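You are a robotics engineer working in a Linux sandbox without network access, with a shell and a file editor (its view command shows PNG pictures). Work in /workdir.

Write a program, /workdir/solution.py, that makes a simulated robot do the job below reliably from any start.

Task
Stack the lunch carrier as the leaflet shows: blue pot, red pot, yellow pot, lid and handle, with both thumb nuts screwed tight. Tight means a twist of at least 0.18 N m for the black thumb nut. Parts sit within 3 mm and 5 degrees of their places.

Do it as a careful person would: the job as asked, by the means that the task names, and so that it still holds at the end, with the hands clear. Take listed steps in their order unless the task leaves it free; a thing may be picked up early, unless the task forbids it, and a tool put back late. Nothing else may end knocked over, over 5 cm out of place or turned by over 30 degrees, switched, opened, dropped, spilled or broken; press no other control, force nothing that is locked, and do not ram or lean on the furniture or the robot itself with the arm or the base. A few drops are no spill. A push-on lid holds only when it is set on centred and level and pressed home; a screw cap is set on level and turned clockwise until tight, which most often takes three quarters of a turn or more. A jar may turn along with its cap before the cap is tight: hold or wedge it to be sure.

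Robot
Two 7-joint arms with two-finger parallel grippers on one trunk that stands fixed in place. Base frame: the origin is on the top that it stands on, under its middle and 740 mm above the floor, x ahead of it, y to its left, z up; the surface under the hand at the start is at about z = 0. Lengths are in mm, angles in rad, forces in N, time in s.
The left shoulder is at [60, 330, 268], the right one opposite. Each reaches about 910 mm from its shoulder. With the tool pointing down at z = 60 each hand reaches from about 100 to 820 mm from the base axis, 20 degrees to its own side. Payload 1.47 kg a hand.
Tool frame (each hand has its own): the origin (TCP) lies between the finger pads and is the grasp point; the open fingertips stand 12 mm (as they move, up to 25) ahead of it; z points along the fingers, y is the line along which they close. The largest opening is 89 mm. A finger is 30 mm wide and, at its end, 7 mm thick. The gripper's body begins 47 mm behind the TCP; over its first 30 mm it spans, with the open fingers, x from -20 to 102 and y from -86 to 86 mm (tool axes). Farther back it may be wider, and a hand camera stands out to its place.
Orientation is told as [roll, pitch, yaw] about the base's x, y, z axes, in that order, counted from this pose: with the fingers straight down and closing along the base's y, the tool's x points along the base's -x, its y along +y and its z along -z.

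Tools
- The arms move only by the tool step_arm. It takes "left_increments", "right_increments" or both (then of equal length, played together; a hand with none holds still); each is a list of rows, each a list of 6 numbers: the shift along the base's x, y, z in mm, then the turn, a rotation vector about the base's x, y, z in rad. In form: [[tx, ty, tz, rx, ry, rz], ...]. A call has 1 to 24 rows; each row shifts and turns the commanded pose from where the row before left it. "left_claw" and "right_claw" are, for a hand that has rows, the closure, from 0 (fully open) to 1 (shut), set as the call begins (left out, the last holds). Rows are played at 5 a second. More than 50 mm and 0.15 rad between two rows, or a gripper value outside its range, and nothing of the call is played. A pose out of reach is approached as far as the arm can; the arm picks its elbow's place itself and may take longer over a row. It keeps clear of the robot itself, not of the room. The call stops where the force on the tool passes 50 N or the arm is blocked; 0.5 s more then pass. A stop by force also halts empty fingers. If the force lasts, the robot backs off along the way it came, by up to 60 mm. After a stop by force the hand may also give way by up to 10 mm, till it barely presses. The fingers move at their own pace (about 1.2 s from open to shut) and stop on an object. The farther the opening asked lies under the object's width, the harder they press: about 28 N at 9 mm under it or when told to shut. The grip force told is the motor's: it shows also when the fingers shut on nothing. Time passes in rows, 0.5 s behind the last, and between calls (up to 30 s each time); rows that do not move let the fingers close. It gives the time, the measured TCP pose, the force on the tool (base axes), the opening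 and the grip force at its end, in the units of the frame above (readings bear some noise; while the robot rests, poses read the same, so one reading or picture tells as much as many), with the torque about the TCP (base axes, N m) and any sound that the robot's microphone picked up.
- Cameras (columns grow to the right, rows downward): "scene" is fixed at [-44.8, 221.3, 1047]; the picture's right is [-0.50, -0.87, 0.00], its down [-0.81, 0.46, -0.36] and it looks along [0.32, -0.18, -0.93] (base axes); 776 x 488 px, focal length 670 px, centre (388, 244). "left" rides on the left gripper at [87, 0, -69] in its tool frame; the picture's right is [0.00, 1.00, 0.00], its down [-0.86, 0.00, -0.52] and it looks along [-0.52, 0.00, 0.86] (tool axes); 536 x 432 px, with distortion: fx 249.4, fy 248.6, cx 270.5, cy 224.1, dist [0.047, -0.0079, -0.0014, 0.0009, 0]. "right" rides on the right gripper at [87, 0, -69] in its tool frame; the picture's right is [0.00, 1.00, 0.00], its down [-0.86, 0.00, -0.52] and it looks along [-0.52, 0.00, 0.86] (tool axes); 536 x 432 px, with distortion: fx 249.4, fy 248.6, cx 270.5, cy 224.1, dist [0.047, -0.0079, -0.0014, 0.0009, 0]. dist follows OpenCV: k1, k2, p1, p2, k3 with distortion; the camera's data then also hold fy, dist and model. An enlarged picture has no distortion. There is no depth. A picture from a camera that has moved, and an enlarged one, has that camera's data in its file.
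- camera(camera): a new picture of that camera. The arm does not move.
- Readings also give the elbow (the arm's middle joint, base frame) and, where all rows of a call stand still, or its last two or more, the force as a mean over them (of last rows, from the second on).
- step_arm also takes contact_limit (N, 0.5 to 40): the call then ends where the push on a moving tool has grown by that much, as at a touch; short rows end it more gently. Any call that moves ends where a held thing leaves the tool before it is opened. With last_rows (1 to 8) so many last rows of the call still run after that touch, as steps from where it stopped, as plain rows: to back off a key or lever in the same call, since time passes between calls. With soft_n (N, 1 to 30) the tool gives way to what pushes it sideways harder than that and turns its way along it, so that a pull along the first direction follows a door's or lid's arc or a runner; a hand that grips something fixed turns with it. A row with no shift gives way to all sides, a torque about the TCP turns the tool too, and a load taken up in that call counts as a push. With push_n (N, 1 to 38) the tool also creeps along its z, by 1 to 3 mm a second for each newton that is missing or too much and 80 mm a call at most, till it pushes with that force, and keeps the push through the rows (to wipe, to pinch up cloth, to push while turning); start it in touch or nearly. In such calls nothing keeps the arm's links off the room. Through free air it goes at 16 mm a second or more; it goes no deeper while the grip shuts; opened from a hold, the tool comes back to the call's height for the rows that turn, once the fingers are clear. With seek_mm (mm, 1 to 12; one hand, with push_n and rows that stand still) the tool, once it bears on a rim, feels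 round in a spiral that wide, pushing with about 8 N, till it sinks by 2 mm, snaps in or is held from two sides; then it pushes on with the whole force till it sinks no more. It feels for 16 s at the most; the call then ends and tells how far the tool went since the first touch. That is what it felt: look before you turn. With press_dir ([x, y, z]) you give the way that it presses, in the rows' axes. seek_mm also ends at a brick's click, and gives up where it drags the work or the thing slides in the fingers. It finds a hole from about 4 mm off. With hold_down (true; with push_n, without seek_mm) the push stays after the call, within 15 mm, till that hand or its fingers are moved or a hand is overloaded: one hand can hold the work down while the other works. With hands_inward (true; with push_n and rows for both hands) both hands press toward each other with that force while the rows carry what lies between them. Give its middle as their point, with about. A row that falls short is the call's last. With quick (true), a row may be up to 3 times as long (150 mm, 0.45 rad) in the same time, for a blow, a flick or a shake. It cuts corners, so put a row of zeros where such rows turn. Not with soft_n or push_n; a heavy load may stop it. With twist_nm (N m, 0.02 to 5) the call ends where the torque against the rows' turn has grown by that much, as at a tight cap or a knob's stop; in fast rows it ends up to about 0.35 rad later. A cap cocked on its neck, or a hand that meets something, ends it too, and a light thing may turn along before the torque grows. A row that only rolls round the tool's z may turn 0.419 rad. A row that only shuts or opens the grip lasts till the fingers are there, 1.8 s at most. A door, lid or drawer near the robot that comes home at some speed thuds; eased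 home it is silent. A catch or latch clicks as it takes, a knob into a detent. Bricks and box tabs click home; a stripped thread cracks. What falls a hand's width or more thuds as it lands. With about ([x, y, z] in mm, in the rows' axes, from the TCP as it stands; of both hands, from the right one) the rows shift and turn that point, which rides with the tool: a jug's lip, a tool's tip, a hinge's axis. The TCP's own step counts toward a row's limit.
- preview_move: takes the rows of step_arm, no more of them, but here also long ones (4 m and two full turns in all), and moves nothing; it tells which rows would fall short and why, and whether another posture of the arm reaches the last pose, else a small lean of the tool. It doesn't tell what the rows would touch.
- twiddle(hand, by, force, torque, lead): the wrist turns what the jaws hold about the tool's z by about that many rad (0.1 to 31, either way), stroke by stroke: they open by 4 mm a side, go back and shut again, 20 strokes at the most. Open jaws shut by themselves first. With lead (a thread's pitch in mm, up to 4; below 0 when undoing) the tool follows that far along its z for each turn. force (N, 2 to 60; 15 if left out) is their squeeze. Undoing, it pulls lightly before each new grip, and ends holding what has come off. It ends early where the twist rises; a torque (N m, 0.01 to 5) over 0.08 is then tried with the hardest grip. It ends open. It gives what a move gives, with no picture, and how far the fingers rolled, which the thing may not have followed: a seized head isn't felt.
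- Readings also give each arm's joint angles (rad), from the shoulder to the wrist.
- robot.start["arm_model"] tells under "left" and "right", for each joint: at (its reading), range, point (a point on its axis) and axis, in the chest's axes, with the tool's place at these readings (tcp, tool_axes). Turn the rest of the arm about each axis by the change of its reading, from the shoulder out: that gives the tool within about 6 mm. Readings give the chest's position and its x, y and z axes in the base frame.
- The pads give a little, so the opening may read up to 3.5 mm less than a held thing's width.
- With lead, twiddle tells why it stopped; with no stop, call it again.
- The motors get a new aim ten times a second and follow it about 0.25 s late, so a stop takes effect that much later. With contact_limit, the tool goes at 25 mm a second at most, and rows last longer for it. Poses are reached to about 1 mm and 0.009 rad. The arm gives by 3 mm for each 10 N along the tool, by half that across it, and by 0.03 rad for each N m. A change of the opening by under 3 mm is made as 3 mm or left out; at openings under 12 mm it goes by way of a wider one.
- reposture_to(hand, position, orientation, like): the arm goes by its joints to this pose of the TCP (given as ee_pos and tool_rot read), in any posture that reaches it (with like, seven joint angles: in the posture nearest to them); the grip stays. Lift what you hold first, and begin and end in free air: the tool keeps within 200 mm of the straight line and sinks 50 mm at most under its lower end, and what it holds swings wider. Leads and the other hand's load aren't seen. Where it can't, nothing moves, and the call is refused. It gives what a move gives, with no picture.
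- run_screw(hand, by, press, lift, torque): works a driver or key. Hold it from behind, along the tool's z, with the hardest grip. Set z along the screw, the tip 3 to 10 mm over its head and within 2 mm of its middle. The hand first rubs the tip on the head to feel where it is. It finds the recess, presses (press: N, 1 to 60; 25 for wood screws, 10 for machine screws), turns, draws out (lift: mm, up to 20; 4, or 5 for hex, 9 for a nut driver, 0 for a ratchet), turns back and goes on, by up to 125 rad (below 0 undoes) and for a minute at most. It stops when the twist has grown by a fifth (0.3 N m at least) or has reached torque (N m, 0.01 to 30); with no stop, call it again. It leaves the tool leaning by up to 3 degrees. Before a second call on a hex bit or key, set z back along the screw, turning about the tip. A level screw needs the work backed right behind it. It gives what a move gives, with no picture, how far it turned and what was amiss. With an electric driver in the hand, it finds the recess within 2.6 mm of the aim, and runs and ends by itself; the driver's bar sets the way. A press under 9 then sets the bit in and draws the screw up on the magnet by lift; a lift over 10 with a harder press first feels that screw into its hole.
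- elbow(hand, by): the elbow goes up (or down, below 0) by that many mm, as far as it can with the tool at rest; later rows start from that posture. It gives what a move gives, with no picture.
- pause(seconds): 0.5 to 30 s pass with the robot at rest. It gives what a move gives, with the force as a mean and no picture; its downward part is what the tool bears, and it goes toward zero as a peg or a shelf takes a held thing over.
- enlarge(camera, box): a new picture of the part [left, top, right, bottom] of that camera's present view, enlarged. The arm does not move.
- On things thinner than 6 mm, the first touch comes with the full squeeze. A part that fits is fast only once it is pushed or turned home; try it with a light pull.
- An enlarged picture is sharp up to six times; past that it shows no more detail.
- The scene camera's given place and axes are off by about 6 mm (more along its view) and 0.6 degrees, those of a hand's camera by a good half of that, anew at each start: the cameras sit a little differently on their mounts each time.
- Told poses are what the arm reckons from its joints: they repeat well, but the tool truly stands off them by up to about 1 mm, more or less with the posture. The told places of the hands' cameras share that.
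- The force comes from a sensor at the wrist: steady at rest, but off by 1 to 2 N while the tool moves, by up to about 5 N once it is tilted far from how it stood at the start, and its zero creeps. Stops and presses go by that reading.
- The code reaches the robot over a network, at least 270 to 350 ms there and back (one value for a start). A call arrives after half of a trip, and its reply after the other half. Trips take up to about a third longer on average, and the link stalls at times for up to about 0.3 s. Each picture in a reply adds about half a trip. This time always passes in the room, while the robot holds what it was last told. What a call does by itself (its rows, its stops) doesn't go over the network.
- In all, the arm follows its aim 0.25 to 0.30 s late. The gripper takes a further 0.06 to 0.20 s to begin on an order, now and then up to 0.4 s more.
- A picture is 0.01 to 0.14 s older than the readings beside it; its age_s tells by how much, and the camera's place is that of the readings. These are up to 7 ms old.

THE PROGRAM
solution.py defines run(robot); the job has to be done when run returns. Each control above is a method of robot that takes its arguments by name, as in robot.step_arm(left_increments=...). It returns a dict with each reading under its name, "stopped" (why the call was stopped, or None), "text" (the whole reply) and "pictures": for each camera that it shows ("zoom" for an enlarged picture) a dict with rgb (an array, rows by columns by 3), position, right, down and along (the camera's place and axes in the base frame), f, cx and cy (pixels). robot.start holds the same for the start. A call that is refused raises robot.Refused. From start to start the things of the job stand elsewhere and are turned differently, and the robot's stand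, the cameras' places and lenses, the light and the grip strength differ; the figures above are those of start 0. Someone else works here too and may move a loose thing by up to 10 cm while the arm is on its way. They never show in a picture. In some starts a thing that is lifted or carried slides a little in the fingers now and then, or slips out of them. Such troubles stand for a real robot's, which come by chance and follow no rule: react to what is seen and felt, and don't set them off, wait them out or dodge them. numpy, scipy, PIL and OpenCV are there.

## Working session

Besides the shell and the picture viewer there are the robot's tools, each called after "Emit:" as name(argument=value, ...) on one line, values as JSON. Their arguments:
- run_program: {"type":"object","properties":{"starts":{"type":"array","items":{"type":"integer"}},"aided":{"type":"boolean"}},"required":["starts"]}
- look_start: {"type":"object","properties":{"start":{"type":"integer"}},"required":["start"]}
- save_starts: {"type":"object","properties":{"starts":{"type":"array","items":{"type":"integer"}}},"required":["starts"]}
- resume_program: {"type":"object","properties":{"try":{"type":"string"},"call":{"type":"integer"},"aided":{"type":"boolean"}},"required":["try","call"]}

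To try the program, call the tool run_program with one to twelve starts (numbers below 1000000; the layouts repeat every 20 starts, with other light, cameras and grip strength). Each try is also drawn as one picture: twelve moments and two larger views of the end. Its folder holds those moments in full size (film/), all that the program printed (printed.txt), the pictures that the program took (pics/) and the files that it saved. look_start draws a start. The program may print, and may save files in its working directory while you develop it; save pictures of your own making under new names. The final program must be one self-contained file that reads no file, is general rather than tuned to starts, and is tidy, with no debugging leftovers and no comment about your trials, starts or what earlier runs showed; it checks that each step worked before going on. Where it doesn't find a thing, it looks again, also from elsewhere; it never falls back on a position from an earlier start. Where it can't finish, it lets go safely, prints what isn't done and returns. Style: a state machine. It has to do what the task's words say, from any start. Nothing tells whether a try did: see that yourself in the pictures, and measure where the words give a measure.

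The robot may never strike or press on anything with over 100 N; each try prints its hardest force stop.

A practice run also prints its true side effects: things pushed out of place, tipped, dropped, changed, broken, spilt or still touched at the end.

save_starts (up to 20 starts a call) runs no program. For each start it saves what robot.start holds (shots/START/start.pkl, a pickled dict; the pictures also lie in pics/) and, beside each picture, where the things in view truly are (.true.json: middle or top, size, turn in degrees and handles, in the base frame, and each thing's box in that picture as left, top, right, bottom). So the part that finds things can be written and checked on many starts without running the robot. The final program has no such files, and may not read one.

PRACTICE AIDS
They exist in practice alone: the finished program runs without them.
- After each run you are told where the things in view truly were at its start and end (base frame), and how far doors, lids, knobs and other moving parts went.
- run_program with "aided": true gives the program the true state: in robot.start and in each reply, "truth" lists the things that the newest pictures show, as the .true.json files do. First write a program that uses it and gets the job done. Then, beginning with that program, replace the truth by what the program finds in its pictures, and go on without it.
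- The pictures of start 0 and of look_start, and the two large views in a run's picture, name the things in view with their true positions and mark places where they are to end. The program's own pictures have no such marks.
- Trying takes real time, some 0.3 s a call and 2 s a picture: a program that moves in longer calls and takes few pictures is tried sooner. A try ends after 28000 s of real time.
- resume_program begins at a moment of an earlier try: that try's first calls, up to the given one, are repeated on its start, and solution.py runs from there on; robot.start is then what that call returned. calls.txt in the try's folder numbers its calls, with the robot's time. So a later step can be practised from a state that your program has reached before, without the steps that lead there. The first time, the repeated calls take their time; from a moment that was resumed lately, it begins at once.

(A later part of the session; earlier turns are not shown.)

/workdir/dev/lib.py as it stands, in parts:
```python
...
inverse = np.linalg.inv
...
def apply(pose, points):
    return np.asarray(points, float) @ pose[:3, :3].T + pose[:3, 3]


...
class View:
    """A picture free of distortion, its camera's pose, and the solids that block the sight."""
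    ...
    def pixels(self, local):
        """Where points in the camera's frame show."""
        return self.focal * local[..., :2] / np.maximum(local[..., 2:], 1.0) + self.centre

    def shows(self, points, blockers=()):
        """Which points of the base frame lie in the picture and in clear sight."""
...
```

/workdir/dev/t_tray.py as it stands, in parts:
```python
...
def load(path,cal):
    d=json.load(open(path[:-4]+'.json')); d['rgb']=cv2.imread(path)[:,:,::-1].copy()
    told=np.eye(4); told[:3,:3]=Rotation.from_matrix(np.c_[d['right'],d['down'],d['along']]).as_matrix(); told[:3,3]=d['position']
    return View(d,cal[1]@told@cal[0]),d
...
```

```bash
cd /workdir && sed -n 1,300p src/f_job.py
```

```text
# -------------------------------------------------------------------------------------- job

Lookout = namedtuple("Lookout", "hand x y yaw")
TRAY_LOOKOUT = Lookout("right", 380, -140, 0.0)
LOOKOUTS = [Lookout("left", 370, 150, 0.0), Lookout("left", 350, 430, 0.3), TRAY_LOOKOUT, Lookout("right", 190, -170, 0.0)]
SPARE_LOOKOUTS = [Lookout("right", 330, 40, 0.0), Lookout("right", 360, -380, -0.8),
                  Lookout("left", 220, 130, 0.0), Lookout("left", 330, 600, 1.3)]
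SHARED_SPOTS = list(product((280, 310, 340), (-150, -110, -70)))
WIDE_BOX = (70, 0, 466, 320)
MOST_SETBACKS = 10
LOBE = math.tau / 10
STROKE, MOST_STROKES = 2 * LOBE, 70
THREAD_PITCH = 1.0
NUT_GRIP, NUT_CLEAR = 29.0, 37.0


class Job:
    """The state machine. Each state is a method that gives the next one, or None at the end."""

    def __init__(self, robot):
        self.robot = robot
        self.arms = {name: Arm(robot, name) for name in ("left", "right")}
        self.arm = self.arms["right"]
        self.stacked = []
        self.seen = {}
        self.visits = Counter()
        self.frame = None
        self.place = self.grasp = self.held = self.seat = None
        self.setbacks = self.strokes = 0
        self.failed_grasps = []
        self.borne = 0.0

    @property
    def part(self):
        return PARTS[len(self.stacked)]

    @property
    def kind(self):
        return self.part.kind

    def run(self):
        state = self.search
        while state:
            try:
                state = state()
            except (Setback, self.robot.Refused) as trouble:
                print(f"{self.part.name}: {trouble}")
                state = self.retry(self.recover)

    def retry(self, state):
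        """The state to try again from, unless this part has taken too many tries."""
        self.setbacks += 1
        if self.setbacks < MOST_SETBACKS:
            return state
        return self.give_up if self.setbacks < MOST_SETBACKS + 2 else None

    # Moving

    def go(self, *waypoints, **options):
        if not self.arm.move(*waypoints, **options):
            raise Setback("the hand did not get where it was to go")

    def use(self, arm):
        if arm is not self.arm:
            self.arm.park()
            self.arm = arm
        return arm

    def let_go(self):
        arm = self.arm
        arm.grip(self.kind.width + 14)
        self.held = None
        arm.move(behind(arm.pose, 25), step=8)
        arm.move(arm.withdrawn())

    def set_down(self):
        """Let the held part down on its place till it bears, and let go."""
        arm, goal = self.arm, self.place @ inverse(self.held)
        self.go(*arm.route(rigid(z=20) @ goal, 250 * (apart(goal, arm.pose) > 30)))
        arm.move(rigid(z=-15) @ goal, step=1.5, contact_limit=2.5)
        if arm.pose[2, 3] > goal[2, 3] + 8:
            raise Setback("something is in the way of setting it down")
        self.let_go()

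    # Looking

    def view_from(self, lookout):
        arm = self.use(self.arms[lookout.hand])
        yaw = lookout.yaw + arm.side * 0.7 * (self.setbacks % 3)
        arm.move(*arm.route(arm.viewpoint((lookout.x, lookout.y, 0), yaw, 0.35, 420)), opening=WIDEST)
        return arm.picture(WIDE_BOX)

    def survey(self, lookout):
        """Note what shows from a lookout; gives the poses of the loose parts by their names."""
        view, found = self.view_from(lookout), {}
        self.visits[lookout] += 1
        for shape in {part.kind.shape for part in PARTS[len(self.stacked):]}:
            for fit in sightings(shape, view, TRAY_FLOOR / 2 if shape is NUT else TRAY_FLOOR):
                found.setdefault(name_of(shape, view, fit), []).append(fit.pose)
        if self.frame is None:
            self.sight_carrier(view)
        if self.kind is NUTS and lookout is TRAY_LOOKOUT:
            found["tray"] = [fit.pose for fit in sightings(TRAY, view, 0)[:1] if fit.score > 0.42]
        self.seen.update({name: poses for name, poses in found.items() if name and poses})
        return found

    def sight_carrier(self, view):
        fits = [fit for fit in sightings(carrier_shape(self.stacked), view, 0) if fit.score > 0.34]
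        if fits:
            self.frame = fits[0].pose if self.frame is None else min(
                (fits[0].pose @ rigid(rz=yaw) for yaw in HALF_TURNS),
                key=lambda pose: abs(wrap(yaw_of(pose) - yaw_of(self.frame))))
        return bool(fits)

    def measure_carrier(self, shape, views, off, blockers=(), guess=None):
        """Fit the carrier, which stands on the table about so far from its last known place."""
        guess = at_height(levelled(self.frame if guess is None else guess), 0.5)
        return measure(shape, views, guess, FRAME.standing(off, 0.6), blockers)

    def look_at(self, shape, pose, margin=12.0):
        return self.arm.look(apply(pose, shape.edges[:, :3]), margin)

    def past_load(self, view):
        view.blockers.append((self.arm.pose @ self.held, self.kind.shape.solids))
        return view

    def measure_hold(self):
        """Find how the part lies in the fingers; gives how far it has slid."""
        arm, shape = self.arm, self.kind.shape
        if not arm.holds(self.kind.width):
            raise Setback("it has slipped out of the fingers")
        guess = arm.pose @ self.held
        view = self.look_at(shape, guess, 8)
        fit = measure(shape, [view], guess, shape.held())
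        if fit.score < 0.48:
            fit = max(fit, measure(shape, [view], guess, 2.5 * shape.held(), tries=10), key=lambda fit: fit.score)
        if fit.score < 0.35:
            raise Setback("it does not show in the fingers")
        self.held = inverse(arm.pose) @ fit.pose
        return length(apply(fit.pose, shape.top[:, :3]) - apply(guess, shape.top[:, :3]), axis=1).max()

    def holds_well(self):
        """Whether the part is deep enough in the fingers, and about upright."""
        grip = apply(self.held, [*self.grasp.pose[:2, 3] * (self.kind is POTS), self.kind.top])
        return fingertip(self.arm.opening) - grip[2] > 6 and tilt_of(self.held) < 0.24

    def is_seated(self, pose):
        place = inverse(self.frame @ self.part.seat) @ pose
        return length(place[:2, 3]) < 2.8 and abs(place[2, 3]) < 2.2 and tilt_of(place) < 0.05

    def measure_nut(self, off):
        """The pose of the nut on its rod, if it is so far from its last known place."""
        guess = levelled(self.place)
        fit = measure(NUT, [self.look_at(NUT, guess)], guess, np.array([2, 2, off, 0.01, 0.01, 0.25]))
        if fit.score < 0.42:
            raise Setback("it is not on the rod")
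        return fit.pose

    # Planning

    def serves(self, arm):
        """Whether a hand can bring the part over its seat."""
        return arm.stretch(tool_pose(at_height(self.frame @ self.part.seat, ROD_TOP + 100)[:3, 3], 0)) < 0

    def hands_for(self, place):
        """Both hands, the better first: it keeps clear of the other arm, can stack the part, is on its side."""
        def drawbacks(arm):
            crowded = any(other.distance(place) < 270 for other in self.arms.values() if other is not arm)
            return crowded, not self.serves(arm), arm.side * (self.frame - place)[1, 3]

        return sorted(self.arms.values(), key=drawbacks)

    def obstacles(self):
        things = [(self.frame, carrier_shape(self.stacked).solids)]
        if self.kind is NUTS:
            things += [(pose, TRAY_RIM) for pose in self.seen.get("tray", ())]
            things += [(pose, HANDLE_PEGS) for pose in self.seen.get("handle", ())]
        for name, shape in {part.name: part.kind.shape for part in PARTS[len(self.stacked):]}.items():
            things += [(pose, shape.solids) for pose in self.seen.get(name, ()) if apart(pose, self.place) > 20]
        return things

    def cost(self, pose, opening, obstacles):
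        """A pose is the better, the easier on the arm, the nearer to the robot and the clearer of things."""
        points = apply(pose, hand_points(opening))
        gap = clearance(points, obstacles)
        return self.arm.strain(pose) + points[:, 0].max() / 25 + 3 * max(0.0, 6 - gap) ** 2

    def best_seat(self, held):
        """The cost and the seat, among those that differ by a turn, that suit a hold best."""
        yaws, swings = ALL_ROUND if self.kind is LIDS else HALF_TURNS, [0.0]
        if self.kind is NUTS:
            yaws, swings = np.subtract(HALF_TURNS, yaw_of(inverse(held) @ FINGERS_DOWN)), [STROKE / 2, -STROKE / 2]
        seats = [self.part.seat @ rigid(rz=yaw) for yaw in yaws]
        costs = [max(self.cost(self.frame @ seat @ rigid(rz=swing) @ inverse(held), self.kind.width, [])
                     for swing in swings) for seat in seats]
        return min(costs), seats[np.argmin(costs)]

    def best_grasp(self):
        """The cheapest grasp that the arm can reach, unlike those that have failed; None if it reaches none."""
        arm, obstacles, grasps = self.arm, self.obstacles(), self.kind.grasps
        goals = [self.place @ grasp.pose for grasp in grasps]
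        costs = np.array([grasp.penalty + self.cost(goal, grasp.opening, obstacles) for grasp, goal in zip(grasps, goals)])
        if self.kind.shape in (POT, HANDLE):
            costs += [self.best_seat(inverse(grasp.pose))[0] for grasp in grasps]
        failed = [bad for bad in self.failed_grasps if apart(bad, self.place) < 25 + self.kind.shape.reach]
        costs += [60 * len(failed) * (grasp.opening > 0) for grasp in grasps]
        for _ in range(24):
            unlike = [[length(increment(goal, bad) / (8, 8, 4, 0.15, 0.15, 0.4)) for bad in failed] for goal in goals]
            best = np.argmin(costs + 150 * np.exp(-np.square(unlike)).sum(1))
            if arm.reaches(*self.way_to(goals[best]), goals[best]):
                return grasps[best]
            failed.append(goals[best])
        return None

    def way_to(self, goal):
        """Waypoints that end a little short of a grasp, along the fingers."""
        return [*self.arm.route(self.arm.over(goal, TRAVEL_HEIGHT)), behind(goal, 50)]

    def over_seat(self, gap):
        """The tool's pose that holds the part over its seat, so far short of the rods' tips."""
        return self.frame @ at_height(self.seat, ROD_TOP + gap - self.kind.entry) @ inverse(self.held)

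    def beside_seat(self):
        """Poses from which the carrier shows past the held part."""
        high = self.over_seat(self.kind.entry + 95)
        return [self.arm.drawn_in(high @ rigid(y=self.held[1, 3] + side * 55))
                for side in SIDES if side * self.held[1, 3] > -20]

    # States: fetching a part

    def search(self):
        """Look over the table till the carrier and the next part are found."""
        if self.kind is NUTS and "tray" not in self.seen:
            self.survey(TRAY_LOOKOUT)
        name, known = self.part.name, self.seen.get(self.part.name)
        order = sorted(LOOKOUTS, key=lambda lookout: apart(known[0], rigid(lookout.x, lookout.y))
                       if known else self.visits[lookout])
        for lookout in order + SPARE_LOOKOUTS:
            found = self.survey(lookout)
            if found.get(name) and self.frame is not None:
                places = sorted(found[name], key=lambda place: self.hands_for(place)[0].distance(place))
                self.place = places[self.setbacks // 2 % len(places)]
                return self.approach
        raise Setback("it is not to be seen" if self.frame is not None else "the frame is not to be seen")

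    def calibrate(self):
        """Learn how this hand's camera sits, from views all round the part."""
        arm, shape, views, shifts = self.arm, self.kind.shape, [], []
        for turn, pitch, distance in ((0.5, 0.4, 290), (1.7, -0.1, 235), (2.9, 0.4, 235), (4.2, 0.0, 290)):
            yaw = arm.azimuth(self.place) + arm.side * turn
            arm.move(*arm.route(arm.viewpoint(apply(self.place, shape.centre), yaw, pitch, distance), 250))
            views.append(self.look_at(shape, self.place, 20))
            shifts.append((arm.camera() - views[-1].camera)[:3, 3])
        pose, error = calibrate(shape, views, self.place)
        for view in views:
            view.camera = view.camera @ error
        if min(assess(shape, [view], pose).score for view in views) < 0.35:
            raise Setback("it is not where it was")
        arm.mount_error, arm.camera_shift, arm.calibrated = error, rigid(*np.mean(shifts, 0)), True
        self.place = arm.camera_shift @ pose
        return self.approach

    def approach(self):
        """Choose the hand and the grasp, go over the part and take a close look at it."""
        shape = self.kind.shape
        for arm in self.hands_for(self.place):
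            self.use(arm).straighten(may_tip=True)
            self.grasp = self.best_grasp()
            if self.grasp:
                break
        else:
            raise Setback("it is out of reach")
        if not arm.calibrated:
            return self.calibrate
        self.go(*self.way_to(self.place @ self.grasp.pose), opening=self.grasp.opening)
        view = self.look_at(shape, self.place)
        fit = measure(shape, [view], self.place, shape.standing(3) + tilt_of(self.place) * np.r_[0, 0, 0, 0.5, 0.5, 0])
        if name_of(shape, view, fit) != self.part.name:
            raise Setback("it is not where it was")
        if shape is NUT:
            fit = fit._replace(pose=rigid(*fit.pose[:3, 3], rz=yaw_of(self.place)))
        self.place = fit.pose
        return self.pick if self.grasp.opening else self.slide

    def slide(self):
        """Press on a nut that the fingers can't get round, and draw it out into the open."""
        arm, goal, obstacles = self.arm, self.place @ self.grasp.pose, self.obstacles()

        def merit(shift):
            path = np.vstack([apply(rigid(*part * shift) @ self.place, NUT.edges[:, :3]) for part in (0.3, 0.6, 1)])
            return min(15, clearance(path, obstacles)) - length(path[-1, :2] - np.mean(SHARED_SPOTS, 0)) / 20

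        shift = max((apply(rigid(rz=yaw), (55, 0, 0)) for yaw in ALL_ROUND), key=merit)
        goal = rigid(*-0.09 * shift) @ goal
        self.go(rigid(z=12) @ goal)
        arm.move(rigid(z=-6) @ goal, step=1.5, contact_limit=3)
        arm.move(rigid(*shift) @ arm.pose, step=4, push_n=4, press_dir=DOWN)
        arm.move(rigid(z=20) @ arm.pose, step=8)
        arm.move(arm.withdrawn())
        self.seen["nut"], self.failed_grasps = [rigid(*shift) @ self.place], []
```

```bash
cd /workdir && sed -n 300,560p src/f_job.py
```

```text
        self.seen["nut"], self.failed_grasps = [rigid(*shift) @ self.place], []
        return self.retry(self.search)

    def pick(self):
        arm, goal = self.arm, self.place @ self.grasp.pose
        self.failed_grasps.append(goal)
        self.go(behind(goal, 28))
        arm.move(goal, step=3, contact_limit=3)
        if length(increment(arm.pose, goal)[:3]) > 3:
            raise Setback("the fingers met something")
        arm.grip(0)
        if not arm.holds(self.kind.width):
            raise Setback("the fingers missed it")
        self.failed_grasps.pop()
        self.held = inverse(arm.pose) @ self.place
        self.go(rigid(z=15) @ goal, behind(rigid(z=15) @ goal, 20), step=8)
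        self.measure_hold()
        if self.kind is NUTS:
            self.go(arm.withdrawn())
        return self.aim

    def put_down(self):
        """Set the part down to take it anew: where it was, or on a free spot that both hands reach."""
        arm, obstacles, spots = self.arm, self.obstacles(), [self.place]
        if self.kind is NUTS or not self.serves(arm):
            spots = [rigid(x, y, TRAY_FLOOR, rz=yaw) for x, y in SHARED_SPOTS for yaw in ALL_ROUND[::5]]
            obstacles.append((self.place, self.kind.shape.solids))
        outline = self.kind.shape.edges[:, :3] * (1, 1, 0)
        spots.sort(key=lambda spot: self.cost(spot @ inverse(self.held), self.kind.width, obstacles)
                   + max(0.0, 45 - clearance(apply(spot, outline), obstacles)))
        goals = ((spot, spot @ inverse(self.held)) for spot in spots)
        self.place = next((spot for spot, goal in goals if arm.reaches(*arm.route(goal, 250), arm.over(goal, 250))), spots[0])
        self.set_down()
        self.seen[self.part.name] = [self.place]
        return self.retry(self.approach)

    # States: stacking it

    def aim(self):
        """Measure the rods and the held part with the same camera, and bring them into line."""
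        arm, views, carrier = self.arm, [], carrier_shape(self.stacked)
        if not (self.serves(arm) and self.holds_well()):
            return self.put_down
        arm.straighten(may_tip=self.kind is NUTS)
        self.seat = self.best_seat(self.held)[1]
        for pose in self.beside_seat():
            self.go(*arm.route(pose, pose[2, 3]))
            views.append(self.past_load(self.look_at(FRAME, self.frame, 15)))
        if not arm.holds(self.kind.width):
            raise Setback("it has slipped out of the fingers")
        fit = self.measure_carrier(carrier, views, 5)
        if min(assess(carrier, [view], fit.pose).score for view in views) < 0.3:
            return self.seek_carrier
        self.frame = fit.pose
        self.go(*arm.route(self.over_seat(35), 0))
        self.measure_hold()
        views.append(self.past_load(self.look_at(FRAME, self.frame, 15)))
        if assess(carrier, views[-1:], self.frame, tolerance=1.0).score < 0.2:
            raise Setback("the carrier is not where it was")
        shape, blockers = FRAME, [(self.frame @ part.seat, part.kind.shape.solids) for part in self.stacked]
        if self.kind is LIDS:
            shape, blockers = carrier, []
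        self.frame = self.measure_carrier(shape, views, 1.5, blockers).pose
        for _ in range(3):
            self.go(self.over_seat(8), step=10)
            if self.measure_hold() < 2 or self.kind.shape in (LID, NUT):
                break
        arm.home_in(self.over_seat(8))
        return self.start_nut if self.kind is NUTS else self.lower if self.kind is LIDS else self.thread

    def seek_carrier(self):
        """Look round with a free hand for a carrier that has been moved."""
        worker, (x, y) = self.arm, self.frame[:2, 3]
        scout = next(arm for arm in self.arms.values() if (arm is worker) == (self.held is None))
        for ahead, left in ((0, 0), (-70, 70), (-70, -70), (70, 0)):
            if self.sight_carrier(self.view_from(Lookout(scout.name, x + ahead, y + left, 0.0))):
                break
        self.use(worker)
        raise Setback("the carrier is not where it was")

    def thread(self):
        """Ease the part's two holes over the rods' tips."""
        if not self.arm.move(self.over_seat(-6), step=1.5, contact_limit=3):
            raise Setback("it met a rod's tip")
        return self.lower

    def lower(self):
        """Let the part down till it bears, and see that it is in its seat."""
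        arm = self.arm
        for _ in range(4):
            goal = self.frame @ self.seat @ inverse(self.held)
            arm.move(at_height(goal, arm.pose[2, 3] + 1), step=2)
            if arm.pose[2, 3] < goal[2, 3] + 12 or arm.move(rigid(z=10) @ goal, step=5, contact_limit=5):
                arm.move(rigid(z=-6) @ goal, step=1.5, contact_limit=4)
            self.measure_hold()
            if self.is_seated(arm.pose @ self.held):
                self.let_go()
                return self.inspect
        raise Setback("it does not go down into its seat")

    def inspect(self):
        """With the hand clear, see whether the part is in its seat."""
        arm, shape = self.arm, self.kind.shape
        guess = self.frame @ self.seat
        arm.move(*arm.route(arm.viewpoint(apply(guess, shape.centre), yaw_of(arm.pose @ FINGERS_DOWN), 0.2,
                                          340 - guess[2, 3]), 0), opening=WIDEST)
        view = self.look_at(shape, guess, 20)
        fit = measure(shape, [view], guess, shape.held())
        if name_of(shape, view, fit) != self.part.name:
            raise Setback("it is not on the carrier")
        if self.is_seated(fit.pose):
            return self.advance
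        self.place = fit.pose
        return self.retry(self.approach)

    def advance(self):
        self.stacked.append(self.part)
        self.setbacks = self.strokes = 0
        self.seat, self.failed_grasps, self.borne = None, [], 0.0
        if len(self.stacked) == len(PARTS):
            self.arm.park()
            print("The carrier is stacked and both nuts are tight.")
            return None
        return self.inspect_nut if self.part is PARTS[-1] else self.search

    # States: the nuts

    def nut_is_on_rod(self):
        nut = self.arm.pose @ self.held
        return self.kind is NUTS and nut[2, 3] < ROD_TOP - 2.5 and apart(nut, self.frame @ self.part.seat) < 20

    def start_nut(self):
        """Slip the nut over the rod's tip, down to where its thread begins."""
        arm = self.arm
        for limit in (3, 7):
            if (arm.pose @ self.held)[2, 3] > ROD_TOP - 5:
                arm.move(self.over_seat(-12), step=1.5, contact_limit=limit)
        if (arm.pose @ self.held)[2, 3] > ROD_TOP - 1.5:
            arm.play([STILL] * 3, push_n=5, seek_mm=3, press_dir=DOWN)
        self.measure_hold()
        if not self.nut_is_on_rod():
            raise Setback("it did not go onto the rod")
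        self.held, self.place = None, levelled(arm.pose @ self.held)
        arm.grip(NUT_CLEAR)
        self.seat = self.part.seat @ rigid(rz=yaw_of(inverse(self.frame) @ arm.pose @ FINGERS_DOWN))
        return self.screw

    def round_nut(self, turn=0.0):
        """The tool's pose round the nut on its rod, with the fingers either side of the handle."""
        return tool_pose(apply(self.place, [0, 0, NUT_GRIP]), yaw_of(self.frame @ self.seat) + turn)

    def follow_nut(self):
        nut = self.measure_nut(3)
        x, y = (nut if apart(nut, self.place) > 1.5 else self.place)[:2, 3]
        self.place = rigid(x, y, nut[2, 3], rz=yaw_of(nut))
        if self.strokes > MOST_STROKES:
            raise Setback("it does not run down its thread")

    def screw(self):
        """Run the nut down by one turn, or till it begins to bear."""
        arm = self.arm
        self.follow_nut()
        self.go(self.round_nut(STROKE / 2), step=3)
        for _ in range(round(math.tau / STROKE)):
            self.strokes += 1
            if not arm.roll(STROKE, 5, opening=0, twist_nm=0.15):
                arm.grip(NUT_CLEAR)
                return self.tighten
            arm.roll(-STROKE, 3, opening=NUT_CLEAR)
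        self.place = rigid(z=-THREAD_PITCH) @ self.place
        return self.screw

    def tighten(self):
        """Take the nut between its lobes and turn on in shrinking steps, till three readings show the twist."""
        arm, goal = self.arm, self.part.twist
        self.follow_nut()
        self.strokes += 1
        swing = (yaw_of(self.place) - yaw_of(self.frame @ self.seat)) % LOBE
        self.go(self.round_nut(swing), step=3)
        rest, twists, strained, step, self.borne = arm.twist, [0.0] * 2, 0.0, 0.02, 0.0
        arm.grip(0)
        while self.borne < goal and strained < 0.3:
            if swing < -STROKE / 2:
                arm.grip(NUT_CLEAR)
                return self.tighten if self.borne > SNUG / 2 else self.screw
            arm.roll(step, 2)
            twists.append(arm.twist - rest)
            self.borne = sorted(twists)[-3]
            swing, strained = swing - step, strained + step * (twists[-1] > TIGHT_ENOUGH)
            step = float(np.interp(twists[-1] - goal, [-0.16, -0.06, 0, 0.04], [0.15, 0.1, 0.05, 0.015]))
        self.let_go()
        return self.inspect_nut

    def inspect_nut(self):
        """With the hand clear, see how the nut sits and if the carrier has turned along with it."""
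        self.place = self.frame @ self.part.seat
        arm = self.use(self.arm if self.serves(self.arm) else self.hands_for(self.place)[0])
        self.seat = self.best_seat(inverse(tool_pose((0, 0, NUT_GRIP), 0)))[1]
        self.go(*arm.route(arm.drawn_in(behind(self.round_nut(), 90)), 250), opening=WIDEST)
        carrier = carrier_shape(self.stacked)
        view = self.look_at(carrier, self.frame, 25)
        guesses = [self.place @ rigid(rz=-turn) @ inverse(self.part.seat) for turn in np.arange(0, 0.5, 0.03)]
        guess = max(guesses, key=lambda pose: assess(carrier, [view], pose, tolerance=1.5).score)
        fit = self.measure_carrier(carrier, [view], 5, guess=guess)
        if fit.score < 0.3:
            return self.seek_carrier
        turned_along = wrap(yaw_of(self.frame) - yaw_of(fit.pose)) > 0.15
        self.frame = fit.pose
        self.place = self.frame @ self.part.seat @ rigid(z=3)
        self.place = self.measure_nut(4)
        if self.borne < min(self.part.twist, TIGHT_ENOUGH if turned_along else TIGHT):
            return self.take_nut
        if self.place[2, 3] > self.part.seat[2, 3] + 3:
            raise Setback("it is stuck above the handle")
        return self.advance

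    def take_nut(self):
        """Bring the open fingers down round the nut on its rod."""
        self.go(behind(self.round_nut(), 22), opening=NUT_CLEAR)
        self.place = self.measure_nut(2)
        self.arm.home_in(behind(self.round_nut(), 22))
        self.go(self.round_nut(), step=3, contact_limit=3)
        return self.tighten

    # States: after a setback

    def recover(self):
        """Lift what is still held and aim it anew; else let go and see where the part is."""
        arm = self.arm
        if self.held is not None and arm.holds(self.kind.width) and not self.nut_is_on_rod():
            arm.move(arm.drawn_in(at_height(arm.pose, max(arm.pose[2, 3], 270))), step=8)
            self.measure_hold()
            return self.aim
        self.let_go()
        arm.straighten(may_tip=True)
        self.borne = 0.0
        return self.search if self.seat is None else self.inspect_once

    def inspect_once(self):
        """See whether the part is on the carrier; if not, it has to be sought again."""
        try:
            return self.inspect_nut() if self.kind is NUTS else self.inspect()
        except Setback:
            return self.search

    def give_up(self):
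        """Set down what is held, clear the hands and tell what is left to do."""
        print("Not done:", ", ".join(part.name for part in PARTS[len(self.stacked):]))
        if self.held is not None and self.arm.holds(self.kind.width):
            self.set_down()
        else:
            self.let_go()
        self.arm.park()
        return None


def run(robot):
    Job(robot).run()
```

```bash
cd /workdir && cat dev/debug.py dev/build.sh tmp/ed.py dev/x_flip.py dev/x_topple.py tmp/t_lie.py tmp/shots.py dev/t_tray.py
```

```text
# ---- dev only
import pickle, os, builtins
def dp(*a): open('dbg.txt','a').write(' '.join(map(str,a))+'\n')
def print(*a): dp('>>',*a); builtins.print(*a)
import time; T0=time.time()
np.set_printoptions(precision=1, suppress=True, linewidth=200)
TRUTH, LAST, DBG = {}, {}, dict(n=0, draw=True, verbose=1, keep=('HANDLE','NUT'))
def _tr(name):
    key={'lid':'lid','handle':'handle','nut':'nut','frame':'frame'}.get(name,name.split()[0])
    return [t for t in TRUTH.get('now',[]) if key in t['name']]
def _ts(name): return ' '.join('%s/%d/t%s'%([int(c) for c in t['centre']],t['yaw'],t['tilt']) for t in _tr(name)).replace(', ',',')
def _ps(p): return '-' if p is None else '%s/%.1f/t%.1f'%(p[:3,3],math.degrees(yaw_of(p)),math.degrees(tilt_of(p)))
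_vi=View.__init__
def _vinit(self,picture,camera,blockers=()): _vi(self,picture,camera,blockers); self.pic=picture
View.__init__=_vinit
_measure=measure
def measure(shape,views,guess,spread,blockers=(),tries=4):
    fit=_measure(shape,views,guess,spread,blockers,tries)
    if tries>1:
        nm=[k for k in ('POT','LID','HANDLE','NUT','FRAME') if globals()[k] is shape]; nm=nm[0] if nm else 'carrier'
        DBG['n']+=1
        if DBG['verbose']>0: dp('   m%d %s %s sc %.2f n %d'%(DBG['n'],nm,_ps(fit.pose),fit.score,fit.shown),[round(float(assess(shape,[v],fit.pose,blockers).score),2) for v in views] if len(views)>1 else '',_ts(nm.lower()) if nm in('HANDLE','LID','NUT') and TRUTH else '')
        if nm in DBG.get('keep',()): pickle.dump(dict(views=[dict(pic=v.pic,cam=v.camera,block=v.blockers) for v in views],guess=guess,spread=spread,blockers=blockers,fit=tuple(fit),truth=TRUTH.get('now'),r={k:v for k,v in LAST.get('arm',{}).items() if k not in('pictures','truth')}),open('m%03d_%s.pkl'%(DBG['n'],nm),'wb'))
        if DBG['draw']:
            ims=[]
            for v in views:
                im=np.clip(v.rgb,0,255).astype(np.uint8)[:,:,::-1].copy()
                for u,w in v.pixels(v.outline(shape,fit.pose,blockers)[1]): cv2.circle(im,(int(u*16),int(w*16)),14,(0,255,0),-1,cv2.LINE_AA,4)
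                ims.append(im)
            cv2.imwrite('m%03d_%s.jpg'%(DBG['n'],nm),np.hstack(ims))
    return fit
def _wrap(robot):
    for meth in ('step_arm','enlarge','twiddle','pause','reposture_to','elbow'):
        def mk(f,meth):
            def g(**k):
                r=f(**k)
                if r.get('truth'): TRUTH['now']=r['truth']
                LAST['r']=r
                if meth!='enlarge':
                    h=k.get('hand') or ('left' if 'left_increments' in k else 'right')
                    open('log.txt','a').write('%.1f %s %s n%d %s | %s %s F%s T%s op%.1f q3 %.2f q7 %.2f %s\n'%(r['t'],meth,h[0],len(k.get(h+'_increments',())),{a:(round(b,2) if isinstance(b,float) else b) for a,b in k.items() if 'incr' not in a},r[h+'_ee_pos'],r[h+'_tool_rot'],r[h+'_force'],r[h+'_ft_torque'],r[h+'_opening'],r[h+'_joint angles'][2],r[h+'_joint angles'][6],r['stopped'] or ''))
                    extra=set(r)-LAST.setdefault('keys',set(r))
                    extra={e for e in extra if not e.startswith(('stops so far','stopped in','strokes','fingers rolled','truth','pictures')) and 'mean force' not in e and 'joints allow' not in e}
                    if extra: dp('   extra',{e:r[e] for e in extra})
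                    open('text.txt','a').write(r['text']+'\n\n')
                if meth=='step_arm': LAST.setdefault('tw',[]).append(r[('left' if 'left_increments' in k else 'right')+'_ft_torque'][2])
                if 't' in r: LAST['t']=r['t']; LAST['arm']=r
                if meth!='enlarge' and (r['stopped'] or meth=='twiddle'):
                    h=k.get('hand') or ('left' if 'left_increments' in k else 'right')
                    dp('   !',meth,str(r['stopped'])[:60],r[h+'_ee_pos'],r[h+'_force'],r[h+'_opening'])
                return r
            return g
        setattr(robot,meth,mk(getattr(robot,meth),meth))
_STATES=[k for k in ('search','calibrate','approach','pick','aim','thread','lower','release','screw','start_nut','tighten','inspect','put_down','seek_carrier','recover','finish','give_up','inspect_nut','slide','take_nut') if hasattr(Job,k)]
def _mk(name,f):
    def g(self,*a):
        if DBG['verbose']>=0: dp('%.0fs %s %s'%(LAST.get('t',0),name,PARTS[min(len(self.stacked),7)].name))
        keep=dict(stacked=len(self.stacked),seen=self.seen,frame=self.frame,place=self.place,held=self.held,grasp=self.grasp,seat=self.seat,hand=self.arm.name,arms={n:(m.mount_error,m.camera_shift,m.calibrated) for n,m in self.arms.items()})
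        keep['grasp']=self.grasp and tuple(self.grasp); pickle.dump(keep,open('state_%04d_%s.pkl'%(LAST.get('t',0),name),'wb'))
        LAST['tw']=[]
        try: return f(self,*a)
        finally:
            if name in('tighten','screw'): dp('   tw',' '.join('%d'%round(100*t) for t in LAST['tw']))
            if DBG['verbose']>0 and TRUTH and name in('aim','approach','inspect','inspect_nut'): dp('   true frame',_ts('frame'),'part',_ts(PARTS[min(len(self.stacked),7)].name))
    g.__name__=name
    return g
for k in _STATES: setattr(Job,k,_mk(k,getattr(Job,k)))
_mh=Job.measure_hold
def _mh2(self,*a):
    old=self.held; r=_mh(self,*a); d=increment(old,self.held)
    if DBG['verbose']>0 or length(d[:3])>1.5: dp('   slid',d*[1,1,1,57.3,57.3,57.3],'held',self.held[:3,3],'open',self.arm.opening)
    return r
Job.measure_hold=_mh2
def resumed(robot,folder,t,name='*'):
    import glob
    start=pickle.load(open('/workdir/runs/%s/start.pkl'%folder,'rb')); now=robot.start
    robot.start={**start,**{k:v for k,v in now.items() if k.startswith(('left_','right_'))}}
    _wrap(robot); job=Job(robot); restore(job,min(sorted(glob.glob('/workdir/runs/%s/state_*_%s.pkl'%(folder,name))),key=lambda p:abs(int(p.split('state_')[1][:4])-t))); return job
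def restore(job,path):
    k=pickle.load(open(path,'rb')); job.stacked=PARTS[:k['stacked']]; job.arm=job.arms[k['hand']]
    for n in('seen','frame','place','held','grasp','seat'): setattr(job,n,k.get(n))
    job.grasp=job.grasp and Grasp(*job.grasp)
    for n,(a,b,c) in k['arms'].items(): m=job.arms[n]; m.mount_error,m.camera_shift,m.calibrated=a,b,c
_run=run
def run(robot):
    pickle.dump(robot.start,open('start.pkl','wb')); _wrap(robot); _run(robot); dp('real %.0f s, cpu %.0f s'%(time.time()-T0,time.process_time()))
#!/bin/bash
# build.sh [extra files...]  -> solution.py ; no args = clean
cd /workdir; cat src/[a-z]_*.py > dev/lib.py; cat dev/lib.py "$@" > solution.py; python -m py_compile solution.py
def sub(path,old,new,count=1):
    s=open('/workdir/src/'+path).read()
    assert s.count(old)==count,(path,old[:60],s.count(old))
    open('/workdir/src/'+path,'w').write(s.replace(old,new))

def run(robot):
    job=resumed(robot,'023_start41',723); arm=job.arm; shots=[]
    def nut():
        arm.picture(WIDE_BOX)
        t=[t for t in TRUTH['now'] if 'nut' in t['name'] and t['centre'][2]<100][0]
        print(t); return t
    def shoot(tag,view):
        shots.append(dict(tag=tag,pic=view.pic,cam=view.camera,block=view.blockers,truth=TRUTH['now'])); pickle.dump(shots,open('shots.pkl','wb'))
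    def survey(tag,c):
        shoot(tag+'wide',job.view_from(TRAY_LOOKOUT)); shoot(tag+'zoom',arm.look(np.array([c]),30))
    def hold(c,yaw,pitch,xc,d): return tool_pose(c,yaw,pitch)@rigid(-xc,0,d-24.3)
    def flip(tag,c,yaw,p1,xc,d,c2,yaw2,p2):
        g=hold(c,yaw,p1,xc,d); print('reach',arm.reaches(*job.way_to(g),g))
        print(arm.move(*job.way_to(g),opening=38)); shoot(tag+'close',arm.look(np.array([c]),28))
        arm.move(behind(g,25)); print(arm.move(g,step=3,contact_limit=3),increment(arm.pose,g)); arm.grip(0); print('open',arm.opening)
        arm.move(rigid(z=15)@g,behind(rigid(z=15)@g,20),step=8); shoot(tag+'held',arm.look(apply(arm.pose,[[xc,0,24]]),25))
        g=hold(c2,yaw2,p2,xc,d); print('reach',arm.reaches(*arm.route(g,150)))
        print(arm.move(*arm.route(rigid(z=20)@g,150))); print(arm.move(rigid(z=-10)@g,step=1.5,contact_limit=2.5),increment(arm.pose,g),arm.opening)
        shoot(tag+'down',arm.look(apply(arm.pose,[[xc,0,24]]),25))
        job.let_go(); return nut()
    survey('inv',(380,-252,7)); t=nut()
    az=arm.azimuth(rigid(*t['centre']))
    t=flip('f1',(*t['centre'][:2],5.7),az-math.pi/2,1.0,-10.5,0.9,(340,-100,18.8),0.0,-0.45)
    survey('side',t['centre'])
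    c=np.array(t['centre'])+(-1.8,0,0)*np.array([-1,0,0])
    for yaw in (1.5,-1.5): 
        arm.move(*arm.route(arm.viewpoint(c,yaw,0.2,250))); shoot('side%d'%yaw,arm.look(np.array([c]),28))
    t=flip('f2',(c[0],c[1],18.2),math.pi,-0.4,-6,3,(340,-100,17),az-math.pi/3,0.85)
    survey('up',t['centre'])

def run(robot):
    _wrap(robot); job=Job(robot); shots=[]
    # straight to the handle and a nut, by the truth
    view=job.view_from(TRAY_LOOKOUT); arm=job.arm
    def find(n): return [t for t in TRUTH['now'] if n in t['name']]
    def shoot(tag,view):
        shots.append(dict(tag=tag,pic=view.pic,cam=view.camera,block=view.blockers,truth=TRUTH['now'])); pickle.dump(shots,open('shots.pkl','wb'))
    def hold(c,yaw,pitch,xc,d): return tool_pose(c,yaw,pitch)@rigid(-xc,0,d-24.3)
    def carry(kind,c,yaw,to):
        g=rigid(*c,rz=yaw)@kind.grasps[0].pose
        arm.move(*job.way_to(g),opening=kind.grasps[0].opening); arm.move(g,step=4); arm.grip(0); arm.move(rigid(z=60)@g,step=10)
        arm.move(*arm.route(to,200)); arm.grip(60); arm.move(arm.withdrawn())
    lid=find('lid')[0]; carry(LIDS,(*lid['centre'][:2],5),-1.0,tool_pose((170,60,43),-1.0))
    job.view_from(TRAY_LOOKOUT)
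    h=find('handle')[0]; hx,hy,_=h['centre']
    carry(HANDLES,(hx,hy,5),math.radians(h['yaw']),tool_pose((hx-90,hy+130,130),-0.9)@rigid(rx=0.25))
    job.view_from(TRAY_LOOKOUT); print(find('handle'))
    n=max(find('nut'),key=lambda t:t['centre'][0]); c=n['centre']; g=hold((c[0],c[1],c[2]+1.8),-1.2,1.0,-8,2.3)
    print(arm.move(*job.way_to(g),opening=38)); arm.move(behind(g,25)); arm.move(g,step=3,contact_limit=3); arm.grip(0); arm.move(rigid(z=25)@g,step=8)
    g=hold((hx,hy,18.8),-0.5,-0.45,-8,2.3); arm.move(*arm.route(rigid(z=20)@g,150)); arm.move(rigid(z=-10)@g,step=1.5,contact_limit=2.5); arm.grip(40); arm.move(behind(arm.pose,25)); arm.move(arm.withdrawn())
    for x,y,yaw in ((380,-140,0),(250,-170,0),(330,-40,0),(360,-330,-0.8),(470,-200,-0.7),(300,-100,-1.4),(270,-280,-0.3),(450,-80,-0.3)):
        shoot('wide%d,%d'%(x,y),job.view_from(Lookout('right',x,y,yaw)))
        n=[t for t in find('nut') if t['tilt']>45]
        if n: shoot('zoom',arm.look(np.array([n[0]['centre']]),26))
    print(find('nut'))
    c=find('handle')[0]['centre']
    for yaw,pitch in ((0,0.9),(-1.6,0.9),(-0.8,-0.45),(-2.4,0)):
        arm.move(*arm.route(behind(tool_pose(c,yaw,pitch),90))); shoot('handle',arm.look(np.array([c]),90))
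import sys,glob,pickle,time; sys.path.insert(0,'/workdir/dev')
from lib import *
np.set_printoptions(precision=0,suppress=True,linewidth=200)
def ps(f): return '%s/%d %.2f'%(f.pose[:3,3],math.degrees(yaw_of(f.pose)),f.score)
for r in sys.argv[1:]:
  for d in pickle.load(open('/workdir/runs/%s/shots.pkl'%r,'rb')):
    if 'wide' not in d['tag']: continue
    v=View(d['pic'],d['cam'],d['block']); t0=time.time()
    tn=[(t['centre'][:2],t['tilt']) for t in d['truth'] if 'nut' in t['name'] and t['tilt']>40]
    print(r,d['tag'],'H',*[ps(f) for f in sightings(TOPPLED_HANDLE,v,5)[:2]],'| up',*[ps(f) for f in sightings(HANDLE,v,5)[:1]],'%.1fs'%(time.time()-t0))
    if tn: print('      N',tn,*[ps(f) for f in sightings(NUT_ON_SIDE,v,2.5)[:4]])
import sys,pickle,cv2,numpy as np
ims=[]
for d in pickle.load(open(sys.argv[1],'rb')):
    im=d['pic']['rgb'][:,:,::-1]; im=(255*(im/255.)**0.7).astype(np.uint8); im=cv2.resize(im,(310,250),interpolation=cv2.INTER_AREA); cv2.putText(im,d['tag'],(3,14),0,0.5,(0,255,0)); ims.append(im)
while len(ims)%4: ims.append(ims[0]*0)
cv2.imwrite('tmp/a.png',np.vstack([np.hstack(ims[i:i+4]) for i in range(0,len(ims),4)]))
import pickle,glob,sys,json
exec(open('dev/lib.py').read())
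np.set_printoptions(precision=1,suppress=True,linewidth=200)
def load(path,cal):
    d=json.load(open(path[:-4]+'.json')); d['rgb']=cv2.imread(path)[:,:,::-1].copy()
    told=np.eye(4); told[:3,:3]=Rotation.from_matrix(np.c_[d['right'],d['down'],d['along']]).as_matrix(); told[:3,3]=d['position']
    return View(d,cal[1]@told@cal[0]),d
if __name__=='__main__':
  for f in sorted(glob.glob('runs/022_start*')):
    st=sorted(glob.glob(f+'/state_*search.pkl')); st=[s for s in st if pickle.load(open(s,'rb'))['stacked']==5]
    if not st: continue
    k=pickle.load(open(st[0],'rb')); t0=int(st[0].split('_')[-2])
    pics=sorted(glob.glob(f+'/pics/*zoom.png')); en=[float(l.split()[1]) for l in open(f+'/calls.txt') if 'enlarge' in l]
    p=[p for p,t in zip(pics,en) if t>t0+2][0]
    v,d=load(p,k['arms']['right'])
    m=sorted(glob.glob(f+'/m*_HANDLE.pkl')); t=[(x['centre'][:2],x['yaw']) for x in pickle.load(open(m[0],'rb'))['truth'] if 'tray' in x['name'] and x['centre'][1]<0][0]
    T=rigid(*t[0],0,rz=math.radians(t[1]+90))
    fits=[measure(TRAY,[v],c,TRAY.standing(2.5),tries=1) for c in candidates(TRAY,v,0,3)]
    print(p[9:],np.round(d['position']),t,'true sc %.2f n%d'%assess(TRAY,[v],T,tolerance=1)[1:],*['| %s %.0f %.2f n%d'%(x.pose[:3,3],math.degrees(yaw_of(x.pose)),x.score,x.shown) for x in fits[:2]])
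```

```bash
cd /workdir && cat > tmp/t_crop.py <<'E'
import sys,pickle; sys.path.insert(0,'/workdir/dev')
from lib import *
ims=[]
for r in ('027_start41','028_start58','028_start56'):
  for d in pickle.load(open('/workdir/runs/%s/shots.pkl'%r,'rb')):
    tn=[t for t in d['truth'] if 'nut' in t['name'] and t['tilt']>40]
    if not tn or d['tag']=='handle': continue
    v=View(d['pic'],d['cam'],d['block']); c=np.array(tn[0]['centre'],float)
    loc=apply(inverse(v.camera),c); p=v.pixels(loc); s=v.focal/loc[2]
    if not v.shows(c[None])[0] and 'wide' in d['tag']: continue
    k=150/(70*s); M=np.array([[k,0,75-k*p[0]],[0,k,75-k*p[1]]])
    im=cv2.warpAffine(d['pic']['rgb'][:,:,::-1],M,(150,150)); im=(255*(im/255.)**0.6).astype(np.uint8); cv2.putText(im,r[-2:]+d['tag'],(2,12),0,0.4,(0,255,0)); ims.append(im)
while len(ims)%8: ims.append(ims[0]*0)
cv2.imwrite('tmp/a.png',np.vstack([np.hstack(ims[i:i+8]) for i in range(0,len(ims),8)]))
E
dev/build.sh && python tmp/t_crop.py
```

```text
(no output)
```

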